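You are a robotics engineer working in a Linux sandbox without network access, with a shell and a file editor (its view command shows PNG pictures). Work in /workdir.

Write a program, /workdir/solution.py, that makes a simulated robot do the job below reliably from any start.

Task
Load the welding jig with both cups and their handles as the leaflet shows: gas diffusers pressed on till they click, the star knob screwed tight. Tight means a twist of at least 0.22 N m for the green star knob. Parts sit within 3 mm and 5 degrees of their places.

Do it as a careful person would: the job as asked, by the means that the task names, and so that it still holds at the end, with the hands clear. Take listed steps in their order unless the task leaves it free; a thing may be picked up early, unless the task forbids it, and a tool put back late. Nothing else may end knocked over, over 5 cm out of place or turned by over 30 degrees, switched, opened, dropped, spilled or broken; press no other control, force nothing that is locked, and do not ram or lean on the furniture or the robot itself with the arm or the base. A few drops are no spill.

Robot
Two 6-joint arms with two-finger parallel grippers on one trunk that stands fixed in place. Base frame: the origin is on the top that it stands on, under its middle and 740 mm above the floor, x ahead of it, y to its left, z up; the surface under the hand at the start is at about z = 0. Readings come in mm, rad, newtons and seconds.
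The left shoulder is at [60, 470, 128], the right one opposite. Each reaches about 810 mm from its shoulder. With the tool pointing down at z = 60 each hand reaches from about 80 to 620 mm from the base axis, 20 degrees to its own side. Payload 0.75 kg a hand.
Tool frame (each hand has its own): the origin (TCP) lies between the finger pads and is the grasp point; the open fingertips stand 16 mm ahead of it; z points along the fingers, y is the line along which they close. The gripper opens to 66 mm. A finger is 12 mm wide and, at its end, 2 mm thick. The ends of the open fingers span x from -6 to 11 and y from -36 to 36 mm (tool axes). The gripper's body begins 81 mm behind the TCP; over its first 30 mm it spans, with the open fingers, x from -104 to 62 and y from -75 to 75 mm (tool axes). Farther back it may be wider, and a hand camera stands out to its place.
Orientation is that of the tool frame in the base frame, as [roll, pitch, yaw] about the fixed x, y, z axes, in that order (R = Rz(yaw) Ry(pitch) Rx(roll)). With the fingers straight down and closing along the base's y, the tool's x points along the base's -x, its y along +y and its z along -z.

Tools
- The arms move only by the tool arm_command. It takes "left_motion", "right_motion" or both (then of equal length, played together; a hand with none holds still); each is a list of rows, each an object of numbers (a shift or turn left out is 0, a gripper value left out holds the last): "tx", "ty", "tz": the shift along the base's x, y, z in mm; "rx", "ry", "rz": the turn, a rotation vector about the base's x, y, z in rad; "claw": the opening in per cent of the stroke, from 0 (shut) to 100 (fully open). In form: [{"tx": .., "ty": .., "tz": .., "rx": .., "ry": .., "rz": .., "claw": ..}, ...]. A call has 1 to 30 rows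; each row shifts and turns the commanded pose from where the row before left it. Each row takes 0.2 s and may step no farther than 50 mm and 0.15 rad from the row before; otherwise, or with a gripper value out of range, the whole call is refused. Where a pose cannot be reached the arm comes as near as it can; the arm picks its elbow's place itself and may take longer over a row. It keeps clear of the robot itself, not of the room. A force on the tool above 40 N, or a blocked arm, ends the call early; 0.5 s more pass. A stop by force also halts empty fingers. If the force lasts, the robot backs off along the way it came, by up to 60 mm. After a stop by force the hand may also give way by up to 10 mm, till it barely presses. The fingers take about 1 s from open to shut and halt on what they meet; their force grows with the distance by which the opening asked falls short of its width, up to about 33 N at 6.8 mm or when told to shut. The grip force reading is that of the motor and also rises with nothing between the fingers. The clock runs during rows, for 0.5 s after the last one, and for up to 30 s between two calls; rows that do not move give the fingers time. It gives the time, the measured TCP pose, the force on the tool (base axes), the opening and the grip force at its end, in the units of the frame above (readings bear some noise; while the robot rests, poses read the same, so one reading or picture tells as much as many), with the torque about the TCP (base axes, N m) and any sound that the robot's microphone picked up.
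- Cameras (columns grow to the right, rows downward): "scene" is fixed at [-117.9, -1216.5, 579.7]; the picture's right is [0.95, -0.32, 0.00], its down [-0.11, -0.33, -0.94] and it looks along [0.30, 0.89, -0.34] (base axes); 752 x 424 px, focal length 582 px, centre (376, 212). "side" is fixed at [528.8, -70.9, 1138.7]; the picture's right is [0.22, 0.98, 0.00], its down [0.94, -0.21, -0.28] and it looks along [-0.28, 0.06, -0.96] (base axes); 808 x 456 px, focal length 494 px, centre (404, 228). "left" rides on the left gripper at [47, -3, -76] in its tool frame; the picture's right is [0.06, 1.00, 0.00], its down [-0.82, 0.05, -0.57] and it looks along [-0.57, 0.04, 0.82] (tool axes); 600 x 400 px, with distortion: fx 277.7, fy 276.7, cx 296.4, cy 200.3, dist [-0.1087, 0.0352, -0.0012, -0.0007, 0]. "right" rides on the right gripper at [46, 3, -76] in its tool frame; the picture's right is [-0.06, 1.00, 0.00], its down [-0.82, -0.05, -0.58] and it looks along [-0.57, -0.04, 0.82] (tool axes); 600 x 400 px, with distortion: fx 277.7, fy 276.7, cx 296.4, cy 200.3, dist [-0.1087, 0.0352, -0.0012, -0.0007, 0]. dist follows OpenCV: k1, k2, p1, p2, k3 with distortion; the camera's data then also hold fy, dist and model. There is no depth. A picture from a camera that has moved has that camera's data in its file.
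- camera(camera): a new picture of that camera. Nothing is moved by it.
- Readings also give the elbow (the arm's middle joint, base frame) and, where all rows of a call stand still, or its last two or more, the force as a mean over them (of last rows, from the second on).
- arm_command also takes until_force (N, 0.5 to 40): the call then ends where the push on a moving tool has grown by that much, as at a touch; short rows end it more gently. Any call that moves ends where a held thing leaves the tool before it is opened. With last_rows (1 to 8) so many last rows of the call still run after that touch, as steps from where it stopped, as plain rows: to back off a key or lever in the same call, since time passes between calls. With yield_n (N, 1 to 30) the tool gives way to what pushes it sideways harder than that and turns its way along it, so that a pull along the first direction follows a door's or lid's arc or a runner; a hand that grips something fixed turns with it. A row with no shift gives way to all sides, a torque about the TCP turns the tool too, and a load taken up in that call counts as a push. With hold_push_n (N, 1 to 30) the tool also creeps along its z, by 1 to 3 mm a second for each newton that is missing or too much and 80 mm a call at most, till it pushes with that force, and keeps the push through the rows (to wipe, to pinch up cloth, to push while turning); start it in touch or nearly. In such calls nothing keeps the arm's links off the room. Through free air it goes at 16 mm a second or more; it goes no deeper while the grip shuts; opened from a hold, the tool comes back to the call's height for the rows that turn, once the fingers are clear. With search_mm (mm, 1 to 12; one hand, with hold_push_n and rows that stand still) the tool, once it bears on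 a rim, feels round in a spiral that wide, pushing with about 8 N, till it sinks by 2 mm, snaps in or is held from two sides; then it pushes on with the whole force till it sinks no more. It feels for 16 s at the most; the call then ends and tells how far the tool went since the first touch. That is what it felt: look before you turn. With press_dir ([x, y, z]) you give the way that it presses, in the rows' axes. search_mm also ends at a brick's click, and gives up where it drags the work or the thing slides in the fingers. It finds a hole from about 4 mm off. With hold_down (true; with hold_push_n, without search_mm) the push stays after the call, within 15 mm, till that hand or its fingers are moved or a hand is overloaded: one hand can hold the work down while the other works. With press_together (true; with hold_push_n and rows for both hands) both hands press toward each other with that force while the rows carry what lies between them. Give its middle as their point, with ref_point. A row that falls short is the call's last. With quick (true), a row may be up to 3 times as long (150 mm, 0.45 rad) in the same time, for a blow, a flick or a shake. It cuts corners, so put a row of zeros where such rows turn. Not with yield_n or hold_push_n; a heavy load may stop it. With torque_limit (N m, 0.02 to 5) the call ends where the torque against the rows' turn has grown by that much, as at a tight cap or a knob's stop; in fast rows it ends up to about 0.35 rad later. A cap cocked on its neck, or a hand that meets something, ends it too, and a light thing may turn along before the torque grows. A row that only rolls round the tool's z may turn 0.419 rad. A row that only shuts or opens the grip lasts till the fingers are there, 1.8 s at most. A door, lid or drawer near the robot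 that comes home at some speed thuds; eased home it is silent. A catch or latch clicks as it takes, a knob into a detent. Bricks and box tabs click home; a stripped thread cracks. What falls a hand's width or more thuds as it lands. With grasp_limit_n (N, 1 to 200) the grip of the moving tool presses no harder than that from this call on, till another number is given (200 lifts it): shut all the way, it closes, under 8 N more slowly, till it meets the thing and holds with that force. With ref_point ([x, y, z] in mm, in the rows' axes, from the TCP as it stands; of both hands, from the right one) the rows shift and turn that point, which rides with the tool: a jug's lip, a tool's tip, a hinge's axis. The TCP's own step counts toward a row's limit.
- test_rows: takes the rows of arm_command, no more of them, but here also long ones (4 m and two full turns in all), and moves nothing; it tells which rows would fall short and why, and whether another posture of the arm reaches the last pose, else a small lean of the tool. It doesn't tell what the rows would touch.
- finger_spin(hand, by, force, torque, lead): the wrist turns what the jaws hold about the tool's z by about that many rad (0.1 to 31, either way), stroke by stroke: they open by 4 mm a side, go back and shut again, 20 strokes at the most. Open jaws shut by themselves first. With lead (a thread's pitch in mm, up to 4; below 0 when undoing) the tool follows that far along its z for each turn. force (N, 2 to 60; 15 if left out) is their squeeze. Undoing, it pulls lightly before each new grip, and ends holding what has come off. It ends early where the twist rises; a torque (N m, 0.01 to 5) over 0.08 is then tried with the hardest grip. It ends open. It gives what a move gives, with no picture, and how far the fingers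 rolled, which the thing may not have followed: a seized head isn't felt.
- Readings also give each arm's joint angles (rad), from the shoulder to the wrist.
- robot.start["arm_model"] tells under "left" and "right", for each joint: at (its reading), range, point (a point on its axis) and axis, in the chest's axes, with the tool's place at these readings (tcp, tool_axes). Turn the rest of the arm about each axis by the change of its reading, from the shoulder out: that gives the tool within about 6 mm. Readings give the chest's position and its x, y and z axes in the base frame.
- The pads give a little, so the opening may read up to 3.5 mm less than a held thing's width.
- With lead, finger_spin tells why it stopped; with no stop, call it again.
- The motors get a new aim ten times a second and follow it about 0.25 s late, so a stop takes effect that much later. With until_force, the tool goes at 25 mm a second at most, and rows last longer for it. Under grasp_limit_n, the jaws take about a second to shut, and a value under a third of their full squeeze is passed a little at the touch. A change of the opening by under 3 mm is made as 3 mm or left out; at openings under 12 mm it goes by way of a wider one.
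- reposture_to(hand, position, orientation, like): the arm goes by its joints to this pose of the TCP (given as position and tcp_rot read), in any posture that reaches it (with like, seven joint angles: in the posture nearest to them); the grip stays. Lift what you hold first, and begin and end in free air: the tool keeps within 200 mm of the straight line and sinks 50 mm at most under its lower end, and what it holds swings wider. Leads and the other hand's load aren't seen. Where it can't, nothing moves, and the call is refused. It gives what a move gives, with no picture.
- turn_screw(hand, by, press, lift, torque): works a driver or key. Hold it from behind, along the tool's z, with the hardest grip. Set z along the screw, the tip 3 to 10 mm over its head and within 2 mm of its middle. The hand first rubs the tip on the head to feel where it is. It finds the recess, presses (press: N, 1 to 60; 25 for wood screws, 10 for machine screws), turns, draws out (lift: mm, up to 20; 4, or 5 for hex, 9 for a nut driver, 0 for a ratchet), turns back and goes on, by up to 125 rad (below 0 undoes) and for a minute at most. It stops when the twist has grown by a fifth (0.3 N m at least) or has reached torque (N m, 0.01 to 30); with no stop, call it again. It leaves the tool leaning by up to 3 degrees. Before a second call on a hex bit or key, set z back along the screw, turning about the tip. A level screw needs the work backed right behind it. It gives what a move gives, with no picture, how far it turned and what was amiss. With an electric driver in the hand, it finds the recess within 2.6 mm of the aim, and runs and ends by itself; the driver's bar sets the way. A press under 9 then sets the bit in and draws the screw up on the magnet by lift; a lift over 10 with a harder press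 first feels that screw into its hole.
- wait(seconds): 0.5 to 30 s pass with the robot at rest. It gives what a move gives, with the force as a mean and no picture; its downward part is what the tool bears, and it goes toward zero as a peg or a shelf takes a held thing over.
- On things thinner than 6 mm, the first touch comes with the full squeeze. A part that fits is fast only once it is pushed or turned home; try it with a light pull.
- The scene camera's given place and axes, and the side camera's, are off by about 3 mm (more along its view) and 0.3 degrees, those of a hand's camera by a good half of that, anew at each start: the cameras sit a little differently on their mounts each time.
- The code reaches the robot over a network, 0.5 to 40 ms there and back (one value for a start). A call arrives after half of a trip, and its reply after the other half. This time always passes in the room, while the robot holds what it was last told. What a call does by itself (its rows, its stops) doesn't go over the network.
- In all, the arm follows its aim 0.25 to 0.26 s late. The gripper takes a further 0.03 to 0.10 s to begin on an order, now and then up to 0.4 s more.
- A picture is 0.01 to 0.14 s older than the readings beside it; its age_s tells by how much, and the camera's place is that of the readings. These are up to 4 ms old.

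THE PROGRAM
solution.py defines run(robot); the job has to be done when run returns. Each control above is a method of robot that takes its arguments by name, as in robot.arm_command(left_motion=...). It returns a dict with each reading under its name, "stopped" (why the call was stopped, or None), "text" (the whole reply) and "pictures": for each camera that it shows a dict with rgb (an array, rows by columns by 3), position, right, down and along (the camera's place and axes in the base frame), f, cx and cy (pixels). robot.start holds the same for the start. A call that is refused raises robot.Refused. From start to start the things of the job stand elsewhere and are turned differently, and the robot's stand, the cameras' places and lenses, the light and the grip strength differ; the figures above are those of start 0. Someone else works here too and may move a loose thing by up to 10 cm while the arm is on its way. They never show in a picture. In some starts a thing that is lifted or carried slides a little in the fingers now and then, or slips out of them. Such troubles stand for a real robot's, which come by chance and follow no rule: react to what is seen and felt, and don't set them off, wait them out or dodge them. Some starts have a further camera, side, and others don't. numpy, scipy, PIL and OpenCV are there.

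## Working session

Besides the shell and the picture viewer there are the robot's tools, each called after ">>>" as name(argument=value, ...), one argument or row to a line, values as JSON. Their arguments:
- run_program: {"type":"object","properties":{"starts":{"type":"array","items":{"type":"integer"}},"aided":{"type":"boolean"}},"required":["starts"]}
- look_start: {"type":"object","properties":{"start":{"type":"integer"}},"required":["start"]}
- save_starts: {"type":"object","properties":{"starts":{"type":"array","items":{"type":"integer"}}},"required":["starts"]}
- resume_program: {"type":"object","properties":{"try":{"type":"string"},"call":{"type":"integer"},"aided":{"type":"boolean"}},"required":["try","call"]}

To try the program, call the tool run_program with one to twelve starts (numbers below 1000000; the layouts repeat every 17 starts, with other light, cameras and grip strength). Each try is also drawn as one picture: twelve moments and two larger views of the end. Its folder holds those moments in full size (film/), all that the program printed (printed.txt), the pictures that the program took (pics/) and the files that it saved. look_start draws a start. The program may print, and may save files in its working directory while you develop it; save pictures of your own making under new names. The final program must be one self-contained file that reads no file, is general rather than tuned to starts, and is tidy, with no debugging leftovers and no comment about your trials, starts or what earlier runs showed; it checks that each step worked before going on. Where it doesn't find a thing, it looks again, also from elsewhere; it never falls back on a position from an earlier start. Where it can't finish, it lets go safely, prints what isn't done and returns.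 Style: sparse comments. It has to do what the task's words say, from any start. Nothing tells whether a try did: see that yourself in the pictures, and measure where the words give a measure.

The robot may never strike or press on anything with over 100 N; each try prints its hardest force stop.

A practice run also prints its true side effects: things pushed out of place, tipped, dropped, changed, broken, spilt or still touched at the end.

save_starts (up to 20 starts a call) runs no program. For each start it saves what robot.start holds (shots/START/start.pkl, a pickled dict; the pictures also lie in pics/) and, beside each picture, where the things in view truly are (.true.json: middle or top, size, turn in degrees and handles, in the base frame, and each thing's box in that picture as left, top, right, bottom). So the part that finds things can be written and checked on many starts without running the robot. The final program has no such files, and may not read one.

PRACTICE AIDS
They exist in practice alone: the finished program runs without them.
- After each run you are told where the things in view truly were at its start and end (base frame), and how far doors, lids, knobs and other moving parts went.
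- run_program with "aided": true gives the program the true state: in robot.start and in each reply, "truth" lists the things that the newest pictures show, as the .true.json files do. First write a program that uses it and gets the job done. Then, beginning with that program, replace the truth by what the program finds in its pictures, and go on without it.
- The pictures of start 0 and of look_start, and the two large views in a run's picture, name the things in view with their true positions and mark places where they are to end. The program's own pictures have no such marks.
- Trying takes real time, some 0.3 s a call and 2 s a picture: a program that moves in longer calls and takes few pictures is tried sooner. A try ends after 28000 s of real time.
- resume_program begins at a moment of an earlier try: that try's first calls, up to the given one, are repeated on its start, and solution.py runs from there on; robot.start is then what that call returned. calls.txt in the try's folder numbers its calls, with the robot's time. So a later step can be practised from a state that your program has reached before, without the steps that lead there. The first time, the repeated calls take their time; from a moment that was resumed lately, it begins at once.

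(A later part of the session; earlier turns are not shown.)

```bash
cd /workdir && wc -l src/*.py && cat src/a_geom.py src/b_shapes.py src/c_parts.py
```

```text
   93 src/a_geom.py
  130 src/b_shapes.py
  176 src/c_parts.py
  194 src/d_vision.py
   30 src/e_kin.py
  287 src/f_arm.py
  212 src/g_bench.py
  173 src/h_plan.py
  384 src/i_job.py
 1679 total
"""Loads cup jig 417: nests, blocks, diffusers, cups, handles, discs, bar, collar, star knob.

The arms' readings are only roughly true, so every grasp and every fit is steered by the hand
camera: edge models of the jig and of the parts give their poses relative to the hand.
Lengths are in mm, angles in rad; a pose is a 4 x 4 matrix.
"""
import collections
import contextlib
import functools
import itertools

import cv2
import numpy as np
from scipy.spatial import ConvexHull, cKDTree
from scipy.spatial.transform import Rotation

norm = np.linalg.norm
inv = np.linalg.inv
UP = np.array([0.0, 0.0, 1.0])


# ---------------------------------------------------------------- poses

def shift(x=0.0, y=0.0, z=0.0):
    T = np.eye(4)
    T[:3, 3] = x, y, z
    return T


def turn(x=0.0, y=0.0, z=0.0):
    T = np.eye(4)
    T[:3, :3] = cv2.Rodrigues(np.array([x, y, z], float))[0]
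    return T


def from_twist(t):
    return shift(*t[:3]) @ turn(*t[3:6])


def rotvec(T):
    return Rotation.from_matrix(T[:3, :3]).as_rotvec()


def to_twist(T):
    return np.r_[T[:3, 3], rotvec(T)]


def gap(A, B):
    """Shift and turn, in the outer axes, that take pose A to pose B."""
    return np.r_[B[:3, 3] - A[:3, 3], rotvec(B[:3, :3] @ A[:3, :3].T)]


def moved(A, step):
    B = turn(*step[3:]) @ A
    B[:3, 3] = A[:3, 3] + step[:3]
    return B


def between(A, B, step):
    """Poses along the straight way from A to B, ending with B."""
    way = gap(A, B)
    count = int(max(norm(way[:3]) / step, norm(way[3:]) / 0.12)) + 1
    return [moved(A, way * k / count) for k in range(1, count + 1)]


def respread(T, spread):
    """A spread of twists given in frame T, as it shows in the frame that T is given in."""
    return np.array([to_twist(T @ from_twist(0.01 * s) @ inv(T)) for s in np.diag(spread)]).T * 100


def apply(T, P):
    return np.asarray(P) @ T[:3, :3].T + T[:3, 3]


def wrap(angle, period=2 * np.pi):
    return (angle + period / 2) % period - period / 2


def yaw_of(T):
    return np.arctan2(T[1, 0], T[0, 0])


def tilt_of(T):
    return np.arccos(np.clip(T[2, 2], -1, 1))


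def ramp(x, zero, one):
    return np.clip((x - zero) / (one - zero), 0, 1)


DOWN = turn(y=np.pi)


# ---------------------------------------------------------------- shapes

BEVEL = 0.2


class Solid:
    """A convex body, with points sampled along its edges."""

    def __init__(self, corners, tone=None, spacing=1.5):
        hull = ConvexHull(np.asarray(corners, float))
        self.corners, self.tone = hull.points[hull.vertices], tone
        self.planes = np.unique(hull.equations.round(5), axis=0)
        self.centre = (self.corners.min(0) + self.corners.max(0)) / 2
        self.radius = norm(self.corners - self.centre, axis=1).max()
        rows = []
        for face, k in np.argwhere(hull.neighbors > np.arange(len(hull.neighbors))[:, None]) if tone else ():
            n1, n2 = hull.equations[[face, hull.neighbors[face, k]], :3]
            if n1 @ n2 < 0.9999:
                a, b = hull.points[np.delete(hull.simplices[face], k)]
                length = norm(b - a)
                count = max(1, round(length / spacing))
                at = a + (np.arange(count)[:, None] + 0.5) / count * (b - a)
                rows.append(np.c_[at, np.tile(np.r_[(b - a) / length, n1, n2, length / count], (count, 1))])
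        self.edges = np.vstack(rows) if rows else np.zeros((0, 13))
        self.sharp = (self.edges[:, 6:9] * self.edges[:, 9:12]).sum(1) < 0.5

    def edges_from(self, eye):
        """The silhouette and the creases that face the eye, as rows of point, tangent, outward direction, length."""
        e = self.edges
        ray = eye - e[:, :3]
        ray /= norm(ray, axis=1)[:, None]
        a, b = (ray * e[:, 6:9]).sum(1), (ray * e[:, 9:12]).sum(1)
        out = np.cross(e[:, 3:6], ray)
        out *= (np.sign((out * (e[:, 6:9] + e[:, 9:12])).sum(1) + 1e-9) / (norm(out, axis=1) + 1e-9))[:, None]
        rows = np.c_[e[:, :6], out, e[:, 12]]
        rows[self.sharp, :3] -= BEVEL / 2 * (e[self.sharp, 6:9] + e[self.sharp, 9:12])
        return rows[(a > 0) != (b > 0)], rows[(a > 0.12) & (b > 0.12) & self.sharp]

    def hides(self, eye, P, grow=0.0, far=1.0):
        """Which sight lines from eye to P (prolonged far times) pass through the body."""
        ray, to = P - eye, self.centre - eye
        near = to @ to - (ray @ to) ** 2 / (ray * ray).sum(1) < (self.radius + 2 * abs(grow)) ** 2
        if near.any():
            slope = ray[near] @ self.planes[:, :3].T + 1e-12
            t = (grow - self.planes[:, :3] @ eye - self.planes[:, 3]) / slope
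            near[near] = np.where(slope < 0, t, 0).max(1, initial=0) < np.where(slope > 0, t, far).min(1, initial=far)
        return near

    def distance(self, P):
        return (P @ self.planes[:, :3].T + self.planes[:, 3]).max(1)

    def skin(self, spacing):
        points = []
        for a, b, c in self.corners[ConvexHull(self.corners).simplices]:
            count = int(2 * max(norm(b - a), norm(c - a)) / spacing) + 1
            u, v = np.array(np.tril_indices(count + 1))[:, :, None] / count
            points.append(a + (1 - u) * (b - a) + v * (c - a))
        return np.vstack(points)


def box(x, y, z, tone=None, spacing=1.5):
    return Solid(list(itertools.product(x, y, z)), tone, spacing)


def circle(r, z, at=(0, 0), count=None, phase=0.0):
    a = phase + np.linspace(0, 2 * np.pi, count or int(np.clip(4 * r, 28, 72)), endpoint=False)
    return np.c_[at[0] + r * np.cos(a), at[1] + r * np.sin(a), np.full(len(a), z)]


def lathe(profile, tone=None, at=(0, 0), count=None, phase=0.0):
    count = count or len(circle(max(r for r, _ in profile), 0))
    return Solid(np.vstack([circle(r, z, at, count, phase) for r, z in profile]), tone)


def ring(r, z, tone, at=(0, 0)):
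    """A level circular edge on a part's face, such as the mouth of a hole."""
    out = circle(1, 0, count=len(circle(r, 0)))
    length = np.full(len(out), 2 * np.pi * r / len(out))
    return np.c_[circle(r, z, at), np.cross(UP, out), out, length], tone


def border(x, y, z, tone):
    """A level rectangular edge, sampled sparsely so that its length does not outweigh finer marks."""
    rows = []
    for k, (out, half) in enumerate([(x, y), (y, x)] * 2):
        R = turn(z=k * np.pi / 2)[:3, :3]
        rows += [np.r_[R @ (out, along, z), R[:, 1], R[:, 0], 1.2] for along in np.arange(2 - half, half - 1, 4)]
    return np.array(rows), tone


class Shape:
    def __init__(self, solids, marks=()):
        self.solids, self.marks = list(solids), list(marks)
        self.corners = np.vstack([s.corners for s in self.solids])
        for solid, other in itertools.permutations(self.solids, 2):
            e = solid.edges
            for way in (0.2, -0.2):
                solid.sharp &= other.distance(e[:, :3] + way * (e[:, 6:9] - e[:, 9:12])) > 0

    @functools.lru_cache(None)
    def skin(self, spacing=4.0):
        """Points all over the surface."""
        points = np.vstack([self.corners, *(s.skin(spacing) for s in self.solids)])
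        return points[np.unique(np.round(points / spacing), axis=0, return_index=True)[1]]

    def distance(self, P):
        return np.min([s.distance(P) for s in self.solids], axis=0)

    def hides(self, eye, P, grow=0.0, far=1.0):
        return np.any([s.hides(eye, P, grow, far) for s in self.solids], axis=0)

    def edges(self, eye):
        """The edges that show from eye, as (rows, tone) pairs."""
        found = []
        for solid in self.solids:
            if solid.tone:
                e, creases = solid.edges_from(eye)
                for other in self.solids:
                    if other is not solid and len(e):
                        far = 9.0 if other.tone == solid.tone else 1.0
                        e = e[~other.hides(eye, e[:, :3] + 0.9 * e[:, 6:9] + 0.01 * (eye - e[:, :3]), far=far)]
                found.append((e, solid.tone))
                if norm(eye - solid.centre) < 210:
                    found.append((creases[~self.hides(eye, creases[:, :3], -0.5)], "any"))
        for e, tone in self.marks:
            if eye[2] > e[0, 2] + 10:
                found.append((e[~self.hides(eye, e[:, :3] + 0.5 * UP)], tone))
        return found


# The jig's frame is the world frame: origin on the bench under the stud, the nipples at +x.
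PLATE_TOP, STUD_TOP = 16.0, 135.5
STATION, BLOCK_AT, HANDLE_AT, NIPPLE = 60.0, 105.3, 98.7, (43.0, 100.0)
SIDES = (1, -1)


def jig_shape():
    def pin(r, bottom, top, at, tone="any"):
        return lathe([(r, bottom), (r, top - 1.1), (r - 1.1, top)], tone, at)

    z = PLATE_TOP
    solids = [box((-65, 65), (-145, 145), (0, z)), lathe([(7, z), (7, z + 8)]), pin(3.95, z + 9, STUD_TOP, (0, 0))]
    for s in SIDES:
        at = NIPPLE[0], s * NIPPLE[1]
        solids += [lathe([(9.1, z), (9.1, z + 4)], "brass", at, 6), pin(4, z + 4, z + 17, at, "brass"),
                   pin(6, z, z + 9, (0, s * STATION)), *(pin(3, z, z + 8.5, (7 * a, s * 111.5)) for a in SIDES)]
    screws = [ring(4.7, z + 0.1, "dark", (52 * a, 132 * b)) for a in SIDES for b in SIDES]
    return Shape(solids, [border(64.7, 144.7, z - 0.3, "plate"), *screws])


def block_shape():
    wall = (13, 24), (6.7, 24), (6.7, 42), (9, 45), (13, 45)
    back = (15, 24), (7, 24), (7, 45), (15, 45)
    return Shape([box((-15, 15), (-13, 13), (0, 24), "blue"),
                  Solid([(x, y, z) for y in (-6.7, 6.7) for x, z in back], "blue"),
                  *(Solid([(x, s * y, z) for x in (-15, 15) for y, z in wall], "blue") for s in SIDES)])


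def handle_shape():
    """The handle as it lies on the bench: its back at +x, its legs at +y and -y."""
    bend = [(5.5 + 8.2 * np.sin(a), 11 + 8.2 * np.cos(a), np.sin(a), np.cos(a)) for a in np.linspace(0, np.pi / 2, 4)]
    path = [(-13.7, 19.2, 0, 1)] + bend
    path += [(x, -y, nx, -ny) for x, y, nx, ny in path[::-1]]
    sections = [[(x - d * nx, y - d * ny, z) for d in (0, 2.4) for z in (-0.15, 12.15)] for x, y, nx, ny in path]
    return Shape(Solid(a + b, "grey") for a, b in zip(sections, sections[1:]))


def knob_shape():
    lobe = [(r, s * w, z) for r, w in ((15.5, 5), (20.9, 2.65)) for s in SIDES for z in (10, 24)]
    return Shape([lathe([(8, 0), (8, 10)]), lathe([(16.5, 10), (16.5, 24)], "green"),
                  *(Solid(apply(turn(z=k * 2 * np.pi / 7), lobe), "green") for k in range(7))], [ring(4.2, 24, "dark")])


def leaflet_shape():
    """Its frame lies at the middle of the lower edge; the sheet leans back toward +x."""
    sheet = Solid([(x + d, y, z) for x, z in ((0, 1), (134, 265)) for d in (0, 1.5) for y in (-210, 210)], "plate", 6)
    return Shape([sheet, Solid([(x, y, z) for x, z in ((8, 0), (193, 0), (120, 220)) for y in (-200, 200)])])


TIP, PAD = np.array([3.4, 0.0, 15.7]), np.array([3.4, 0.0, 7.7])
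STROKE = 66.0


def finger_shape(opening, tone=None):
    """Both fingers in the tool frame, from sections of depth, half width, inner and outer face."""
    sections = (0, 5, 0, 2.2), (30, 12.3, 1.2, 10.8), (56, 22, 2.3, 21), (97, 30, 4, 24)
    return Shape(Solid([(TIP[0] + a * w, s * (opening / 2 + y), TIP[2] - depth)
                        for depth, w, *faces in sections[k:k + 2] for y in faces for a in SIDES], None if k else tone)
                 for s in SIDES for k in range(3))


def finger_screen(opening):
    """What the fingers hide from the hand camera, with their round roots."""
    roots = [box((-5, 28), (s * opening / 2, s * (opening / 2 + 25)), (-85, -49)) for s in SIDES]
    return Shape(finger_shape(opening).solids + roots)


GRIPPER_BODY = [box((-25, 30), (-76, 76), (-130, -81)), box((25, 62), (-18, 18), (-105, -66)),
                Solid([(x, y, z) for y in (-26, 26) for x, z in
                       ((-25, -100), (-60, -81), (-80, -81), (-104, -105), (-104, -140), (-25, -150))]),
                box((-35, 35), (-35, 35), (-235, -130))]


@functools.lru_cache(None)
def hand_shape(opening):
    return Shape(finger_shape(opening).solids + GRIPPER_BODY)


JIG, LEAFLET = jig_shape(), leaflet_shape()
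PLATE, PINS = Shape(JIG.solids[:1]), Shape(JIG.solids[1:])
TRUNK = Shape([lathe([(48, 0), (48, 60)]), lathe([(36, 60), (30, 105)]),
               Solid(np.vstack([circle(22, 105), circle(22, 600, (-110, 0))]))])
MUG = Shape([lathe([(52, 0), (52, 62)])])
ARM_FOOT = Shape([lathe([(105, 0), (105, 12)]), lathe([(72, 12), (72, 78)]), lathe([(48, 78), (48, 175)])])


class Kind:
    """A sort of part.

    period: the turn that maps it onto itself (0 if round).
    holds: where the pads can pinch it, as (point, closing direction, width); the first one serves to seat it.
    touch, rest: its heights over the seat when it first meets its guide and when it is let go.
    detour: (shift, height) to pass a neighbour's rim on the way down.
    falls: the tilts (degrees about x and y) in which it can come to lie when dropped.
    mouths: its dark openings, as (middle, normal, way from the middle to the brighter surface beside it).
    """

    def __init__(self, name, shape, tone, period, holds, seats, touch, rest=0.0, detour=(0, 0), reversible=False,
                 falls=(), mouths=()):
        self.name, self.shape, self.tone, self.period, self.mouths = name, shape, tone, period, mouths
        self.holds, self.seats, self.touch, self.rest, self.detour = holds, seats, touch, rest, detour
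        self.height = shape.corners[:, 2].max() + shape.corners[:, 2].min()
        self.radius = norm(shape.corners[:, :2], axis=1).max()
        self.stands = [turn(z=a) for a in np.arange(0, period or 0.1, min(0.27, 8 / self.radius))]
        self.falls = [turn(z=a) @ self.laid(tilt) for tilt in falls for a in np.arange(0, 6.28, np.pi / 12)]
        self.spins = [turn(z=a) for a in np.arange(0, 6.28, period or np.pi / 12)]
        if reversible:
            self.spins += [spin @ shift(z=self.height) @ turn(x=np.pi) for spin in self.spins]

    def laid(self, tilt):
        pose = turn(*np.radians(tilt)) @ shift(z=-self.height / 2)
        return shift(z=-apply(pose, self.shape.corners)[:, 2].min()) @ pose

    def tilt(self, pose):
        return min(tilt_of(pose), tilt_of(pose @ self.spins[-1]))

    def centre(self, pose):
        return apply(pose, UP * self.height / 2)

    def mirrors(self, pose):
        """A lying cup shows no edges, only a strip of sheen."""
        return self is CUP and self.tilt(pose) > 1

    def patches(self, pose):
        """Corners (world frame) of the convex pieces that show in the part's tone, and their middle."""
        if self.mirrors(pose):
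            ends, side = apply(pose, np.outer([0, self.height], UP)) + 8.8 * UP, 17.7 * np.cross(UP, pose[:3, 2])
            return [np.vstack([ends + side, ends - side])], ends.mean(0)
        own = [s.corners for s in self.shape.solids if s.tone == self.tone] or [e[:, :3] for e, _ in self.shape.marks]
        return [apply(pose, P) for P in own], apply(pose, (np.vstack(own).min(0) + np.vstack(own).max(0)) / 2)


class Part:
    def __init__(self, kind, pose, quality=1.0, distance=0.0):
        self.kind, self.pose, self.seated = kind, pose, False
        self.quality, self.distance = quality, distance


def stations(z):
    return [shift(0, s * STATION, z) for s in SIDES]


def outward(y, z):
    return [shift(0, s * y, z) @ turn(z=s * np.pi / 2) for s in SIDES]


def across(width, z, x=0.0, direction=np.pi / 2):
    return (x, 0, z), direction, width


NEST = Kind("copper nest", Shape([lathe([(29, 0), (29, 18)], "copper")]),
            "copper", 0, [across(58, 12)], stations(PLATE_TOP), 9)
BLOCK = Kind("blue handle block", block_shape(), "blue", 2 * np.pi, [across(26, 16, 4.5), across(30, 16, 0, 0)],
             outward(BLOCK_AT, PLATE_TOP), 8.5, detour=(3, 18), falls=[(0, 90), (0, -90), (90, 0), (-90, 0), (0, 180)],
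             mouths=[((-4, 0, 44), (0, 0, 1), (0, 11, 1)), ((-15, 0, 33), (-1, 0, 0), (0, 10, 0))])
DIFFUSER = Kind("gas diffuser", Shape([lathe([(8.9, 0), (8.9, 25)], "brass"),
                                       lathe([(7.85, 25), (7.85, 50), (6.3, 53)], "brass")]),
                "brass", 0, [across(18, 12.5)], [shift(NIPPLE[0], s * NIPPLE[1], 21) for s in SIDES], 12,
                falls=[(0, 90), (0, 180)], mouths=[((0, 0, 0), (0, 0, -1), (0, 7, 0))])
CUP = Kind("steel cup", Shape([lathe([(25, 0), (25, 62)])], [ring(24.6, 62, "ridge")]),
           "grey", 0, [across(50, 42)], stations(26), 8, falls=[(0, 90)], mouths=[((0, 0, 62), (0, 0, 1), (0, 36, 0))])
HANDLE = Kind("cup handle", handle_shape(), "grey", 2 * np.pi, [across(2, 12.7, 12.5, 0), across(38, 11.3, 1)],
              [T @ turn(x=np.pi / 2) @ shift(z=-6) for T in outward(HANDLE_AT, 59.5)], 20.5, 12, (5, 47.5), True,
              falls=[(0, 90), (0, -90), (90, 0)])
DISC = Kind("red pressure disc", Shape([lathe([(21, 0), (23, 6)]), lathe([(25, 6), (25, 16)], "red"),
                                        lathe([(7, 16), (7, 30.5), (5.5, 32)], "red")]),
            "red", 0, [across(14, 27.5)], stations(82), 6, falls=[(0, 90), (0, 141)])
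BAR = Kind("grey clamp bar", Shape([box((-80, 80), (-13, 13), (0, 12), "grey")],
                                   [ring(r, 12, "any", (x, 0)) for r, x in ((7.7, -60), (4.7, 0), (7.7, 60))]),
           "grey", np.pi, [across(26, 11.3)], [shift(z=98) @ turn(z=np.pi / 2)], STUD_TOP - 98, reversible=True)
COLLAR = Kind("brass collar", Shape([lathe([(11, 0), (11, 12)], "brass")], [ring(4.5, 12, "dark")]),
              "brass", 0, [across(22, 11.3)], [shift(z=110)], STUD_TOP - 110, reversible=True, falls=[(0, 90)])
KNOB = Kind("green star knob", knob_shape(), "green", 2 * np.pi / 7, [across(40, 20)], [shift(z=122)],
            STUD_TOP - 122, 7.3, falls=[(0, -40), (0, -90), (0, 180)])
LEAFLET_ORDER = NEST, BLOCK, DIFFUSER, CUP, HANDLE, DISC, BAR, COLLAR, KNOB
SHOULDER, THREAD_PITCH, TIGHT = 26.5, 1.25, 0.42
```

```bash
cd /workdir && cat src/d_vision.py src/e_kin.py
```

```text
# ---------------------------------------------------------------- vision

BENCH_CHROMA = np.array([0.19, 0.23])


def chroma(rgb):
    logs = np.log(rgb + 8.0)
    return logs[..., 0] - logs[..., 1], logs[..., 1] - logs[..., 2]


def likeness(tone, rgb, level):
    """How well white-balanced colours fit a material, from 0 to 1; level is the bench's brightness."""
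    a, b = chroma(rgb)
    light = rgb.mean(-1) / level
    if tone == "red":
        return ramp(a - 0.8 * np.maximum(b, 0), 0.2, 0.6)
    if tone == "green":
        return ramp(-a, 0.1, 0.5) * ramp(b, 0.0, 0.25)
    if tone == "blue":
        return ramp(-a - b, 0.15, 0.6) * ramp(-b, 0.0, 0.15)
    if tone == "copper":
        return ramp(a + 0.5 * b, 0.45, 0.8) * ramp(a - 0.3 * b, 0.1, 0.25) * ramp(b - 0.4 * a, -0.05, 0.15)
    if tone == "brass":
        return ramp(b, 0.3, 0.55) * ramp(a - 0.25 * b, 0.42, 0.28) * ramp(a, -0.1, 0.05)
    if tone == "plate":
        return ramp(a + b, 0.4, 0.2) * ramp(a + b, -0.4, -0.2) * ramp(light, 0.4, 0.9)
    if tone == "bench":
        return ramp(np.hypot(a - BENCH_CHROMA[0], b - BENCH_CHROMA[1]), 0.15, 0.08) * ramp(light, 0.4, 0.6)
    if tone == "paper":
        return ramp(a + b, 0.4, 0.25) * ramp(light, 1.3, 1.7)
    if tone == "grey":
        return ramp(a + b, 0.42, 0.22) * ramp(a + b, -0.4, -0.2) * ramp(a, -0.3, -0.15)
    if tone == "dark":
        return ramp(np.log(light + 0.05), 0.5, -1.3)
    raise ValueError(tone)


class View:
    """One picture with its camera; pose is the camera's place in the base frame."""

    def __init__(self, picture):
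        self.rgb = picture["rgb"].astype(np.float32)
        self.size = np.array(self.rgb.shape[1::-1])
        self.focal = np.array([picture["f"], picture.get("fy", picture["f"])])
        self.centre = np.array([picture["cx"], picture["cy"]]) - 0.5
        self.dist = np.array(picture.get("dist", np.zeros(5)), float)
        self.pose = shift(*picture["position"])
        self.pose[:3, :3] = Rotation.from_matrix(np.c_[picture["right"], picture["down"], picture["along"]]).as_matrix()
        self.level = 85.0
        self.screens = []

    def project(self, P):
        x, y = (P[..., i] / np.maximum(P[..., 2], 1.0) for i in (0, 1))
        k1, k2, p1, p2, _ = self.dist
        r2 = np.minimum(x * x + y * y, 4.0)
        k = 1 + k1 * r2 + k2 * r2 * r2
        u = x * k + 2 * p1 * x * y + p2 * (r2 + 2 * x * x)
        v = y * k + p1 * (r2 + 2 * y * y) + 2 * p2 * x * y
        return np.stack([u, v], -1) * self.focal + self.centre

    def on_level(self, uv, z):
        """World points at height z that show at these pixels."""
        K = np.array([[self.focal[0], 0, self.centre[0]], [0, self.focal[1], self.centre[1]], [0, 0, 1]])
        xy = cv2.undistortPoints(np.reshape(uv, (-1, 1, 2)).astype(float), K, self.dist)[:, 0]
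        rays = np.c_[xy, np.ones(len(xy))] @ self.pose[:3, :3].T
        return self.pose[:3, 3] + rays * (self.pose[2, 3] - z) / np.maximum(-rays[:, 2:], 0.01)

    def shows(self, P, border=3.0, screens=()):
        """Which points (camera frame) lie in the picture and behind neither finger nor screen."""
        uv = self.project(P)
        ok = (P[:, 2] > 0.4 * norm(P[:, :2], axis=1)) & ((uv > border) & (uv < self.size - 1 - border)).all(1)
        for shape, T in [*self.screens, *screens]:
            if ok.any():
                back = inv(T)
                ok[ok] = ~shape.hides(back[:3, 3], apply(back, P[ok]), grow=1.0)
        return ok

    def sample(self, uv):
        uv = uv.astype(np.float32)
        return cv2.remap(self.rgb, uv[..., 0], uv[..., 1], cv2.INTER_LINEAR, borderMode=cv2.BORDER_REPLICATE)


class Trace:
    """The edges of a shape at pose T (camera frame), and the picture's evidence across each of them."""

    STEP = 0.5

    def __init__(self, view, shape, T, reach, screens=()):
        groups = shape.edges(inv(T)[:3, 3])
        e = np.vstack([rows for rows, _ in groups])
        tones = np.concatenate([[tone] * len(rows) for rows, tone in groups])
        seen = view.shows(apply(T, e[:, :3]), screens=screens)
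        e, self.tones = e[seen], tones[seen]
        self.points = e[:, :3]
        self.uv = view.project(apply(T, self.points))
        if len(e) == 0:
            return
        slope = np.stack([view.project(apply(T, self.points + d)) - self.uv for d in np.eye(3) * 0.01], -1) * 100
        along = np.einsum("nij,nj->ni", slope, e[:, 3:6])
        pixels = norm(along, axis=1) + 1e-9
        along /= pixels[:, None]
        self.normal = along[:, ::-1] * [1, -1]
        self.normal *= np.sign(np.einsum("ni,nij,nj->n", self.normal, slope, e[:, 6:9]))[:, None]
        g = np.einsum("ni,nij->nj", self.normal, slope)
        self.jacobian = np.c_[g, np.cross(self.points, g)]
        self.weight = np.minimum(pixels * e[:, 9], 6.0) / 6.0
        self.offsets = np.arange(-reach - 3, reach + 3.01, self.STEP)
        line = self.uv[:, None] + self.offsets[None, :, None] * self.normal[:, None]
        colours = sum(view.sample(line + k * along[:, None]) for k in (-1.2, 0, 1.2)) / 3
        colours = cv2.GaussianBlur(colours, (7, 1), 1.0)
        self.contrast = norm(np.gradient(colours, axis=1), axis=2) / (colours.mean(2) + 0.3 * view.level)
        self.slope = norm(np.gradient(colours, axis=1), axis=2)
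        gate = np.full(self.contrast.shape, 0.7)
        for tone in set(self.tones):
            rows = self.tones == tone
            if tone == "ridge":
                half = int(np.clip(round(0.5 * np.median(norm(g, axis=1))), 1, 3))
                light = cv2.blur(colours[rows].mean(2), (2 * half - 1, 1))
                flanks = np.array([np.roll(light, way * (2 * half + 2), 1) for way in SIDES])
                self.contrast[rows] = np.maximum(light - flanks.max(0), 0) / (light + 0.3 * view.level) * 0.6
                self.slope[rows] = 2 * light - flanks.sum(0)
            elif tone != "any":
                fits = likeness(tone, colours[rows], view.level)
                gate[rows] = ramp(np.roll(fits, 4, 1) - np.roll(fits, -4, 1), 0.03, 0.3)
        self.evidence = (0.4 + 0.6 * gate) * ramp(self.contrast / (self.contrast + 0.05), 0.2, 0.8)
        self.evidence[:, :6] = self.evidence[:, -6:] = 0

    def peaks(self):
        """Offset and strength of the three best edge candidates across each point."""
        s = self.slope
        left, right = np.roll(s, 1, 1), np.roll(s, -1, 1)
        strength = np.where((s >= left) & (s > right), self.evidence, 0)
        at = self.offsets + self.STEP * 0.5 * (right - left) / np.maximum(2 * s - left - right, 1e-6)
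        best = np.argsort(-strength, axis=1)[:, :3]
        return np.take_along_axis(at, best, 1).clip(-200, 200), np.take_along_axis(strength, best, 1)


class Fit:
    """Pose of a shape in the camera frame. spread (6 x k) spans how far the guess may be off."""

    def __init__(self, view, shape, guess, spread, screens=(), tries=300):
        self.view, self.shape, self.guess, self.screens = view, shape, guess, screens
        self.spread = np.diag(spread) if np.ndim(spread) == 1 else spread
        self.pose, self.support, self.length, self.score, self.info = guess, 0.0, 0.0, -np.inf, np.zeros((6, 6))
        trace = Trace(view, shape, guess, 1, screens)
        if len(trace.uv) < 12:
            return
        reach = float(np.clip(2.5 * np.percentile(norm(trace.jacobian @ self.spread, axis=1), 80), 4, 45))
        for x in self.stage(np.zeros(self.spread.shape[1]), reach, tries):
            for narrower in [0.4 * reach] * (reach > 15) + [min(reach, 5), 3]:
                x = self.stage(x, narrower, tries // 2, last=narrower == 3)[0]

    def stage(self, x, reach, tries, last=False):
        """Searches reach pixels round the pose x; gives the best few distinct results."""
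        trace = Trace(self.view, self.shape, self.guess @ from_twist(self.spread @ x), reach, self.screens)
        if len(trace.uv) < 12:
            return [x]
        at, strength = trace.peaks()
        J = trace.jacobian @ self.spread
        metric = J.T @ J / len(J)
        starts = np.zeros((1, len(x)))
        if reach > 5:
            scatter = np.linalg.cholesky(inv(np.eye(len(x)) + metric / (0.6 * reach) ** 2))
            starts = np.vstack([starts, np.random.default_rng(0).normal(size=(tries, len(x))) @ scatter.T * 1.2])
            miss = at[None] - (starts @ J.T)[..., None]
            score = (strength / (1 + (miss / (0.15 * reach)) ** 2)).max(2) @ trace.weight
            starts = starts[np.r_[0, np.argsort(-score)[:8]]]
        widths = np.geomspace(max(0.25 * reach, 1.0), 0.7, 8 if reach > 5 else 4)
        runs = sorted((self.descend(J, at, strength, trace.weight, x, dx, widths) for dx in starts), key=lambda r: -r[0])
        score, dx, weight, miss = runs[0]
        if last and score > self.score:
            self.score, self.pose = score, self.guess @ from_twist(self.spread @ (x + dx))
            self.trace, self.hit = trace, (np.abs(miss) < 1.2) & (weight > 0.05 * trace.weight)
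            self.length = 6 * trace.weight.sum()
            self.support = trace.weight[self.hit].sum() / trace.weight.sum()
            self.info = trace.jacobian.T @ (trace.jacobian * weight[:, None])
        distinct = []
        for other, dx, _, _ in runs:
            if other >= score - 0.3 * abs(score) and all((dx - d) @ metric @ (dx - d) > 4 for d in distinct):
                distinct.append(dx)
        return [x + dx for dx in distinct[:3]]

    @staticmethod
    def descend(J, at, strength, length, x, dx, widths):
        rows = np.arange(len(J))
        for width in widths:
            miss = at - (J @ dx)[:, None]
            pull = strength / (1 + (miss / width) ** 2) ** 2
            best = pull.argmax(1)
            miss, weight = miss[rows, best], pull[rows, best] * length * (0.7 / width) ** 2
            dx = dx + np.linalg.solve(J.T @ (J * weight[:, None]) + np.eye(len(x)), J.T @ (weight * miss) - x - dx)
        return weight.sum() - 0.5 * (x + dx) @ (x + dx), dx, weight, miss


# ---------------------------------------------------------------- kinematics

UPPER_ARM = np.array([59.55, 0.0, 300.0])
FOREARM, HAND = 300.0, 199.7


def forward(shoulder, q):
    T = shift(*shoulder) @ turn(z=q[0]) @ turn(y=q[1]) @ shift(*UPPER_ARM) @ turn(y=q[2]) @ shift(z=FOREARM)
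    return T @ turn(z=q[3]) @ turn(y=q[4]) @ turn(z=q[5]) @ shift(z=HAND)


def jacobian(q, point):
    here = forward(UP, q) @ shift(*point)
    return np.array([gap(here, forward(UP, q + dq) @ shift(*point)) for dq in np.eye(6) * 1e-4]).T * 1e4


def inverse(shoulder, T):
    """Joint angles for a tool pose, or None where it is out of reach."""
    wrist = T[:3, 3] - HAND * T[:3, 2] - shoulder
    upper, crank = norm(UPPER_ARM), np.arctan2(UPPER_ARM[0], UPPER_ARM[2])
    cos = (wrist @ wrist - upper ** 2 - FOREARM ** 2) / (2 * upper * FOREARM)
    if abs(cos) >= 1:
        return None
    bend, heading = np.arccos(cos), np.arctan2(wrist[1], wrist[0])
    lean = np.arctan2(norm(wrist[:2]), wrist[2]) - np.arctan2(FOREARM * np.sin(bend), upper + FOREARM * cos)
    M = (turn(z=heading) @ turn(y=lean + bend)).T @ T
    return np.array([heading, lean - crank, bend + crank, np.arctan2(M[1, 2], M[0, 2]),
                     np.arccos(np.clip(M[2, 2], -1, 1)), np.arctan2(M[2, 1], -M[2, 0])])
```

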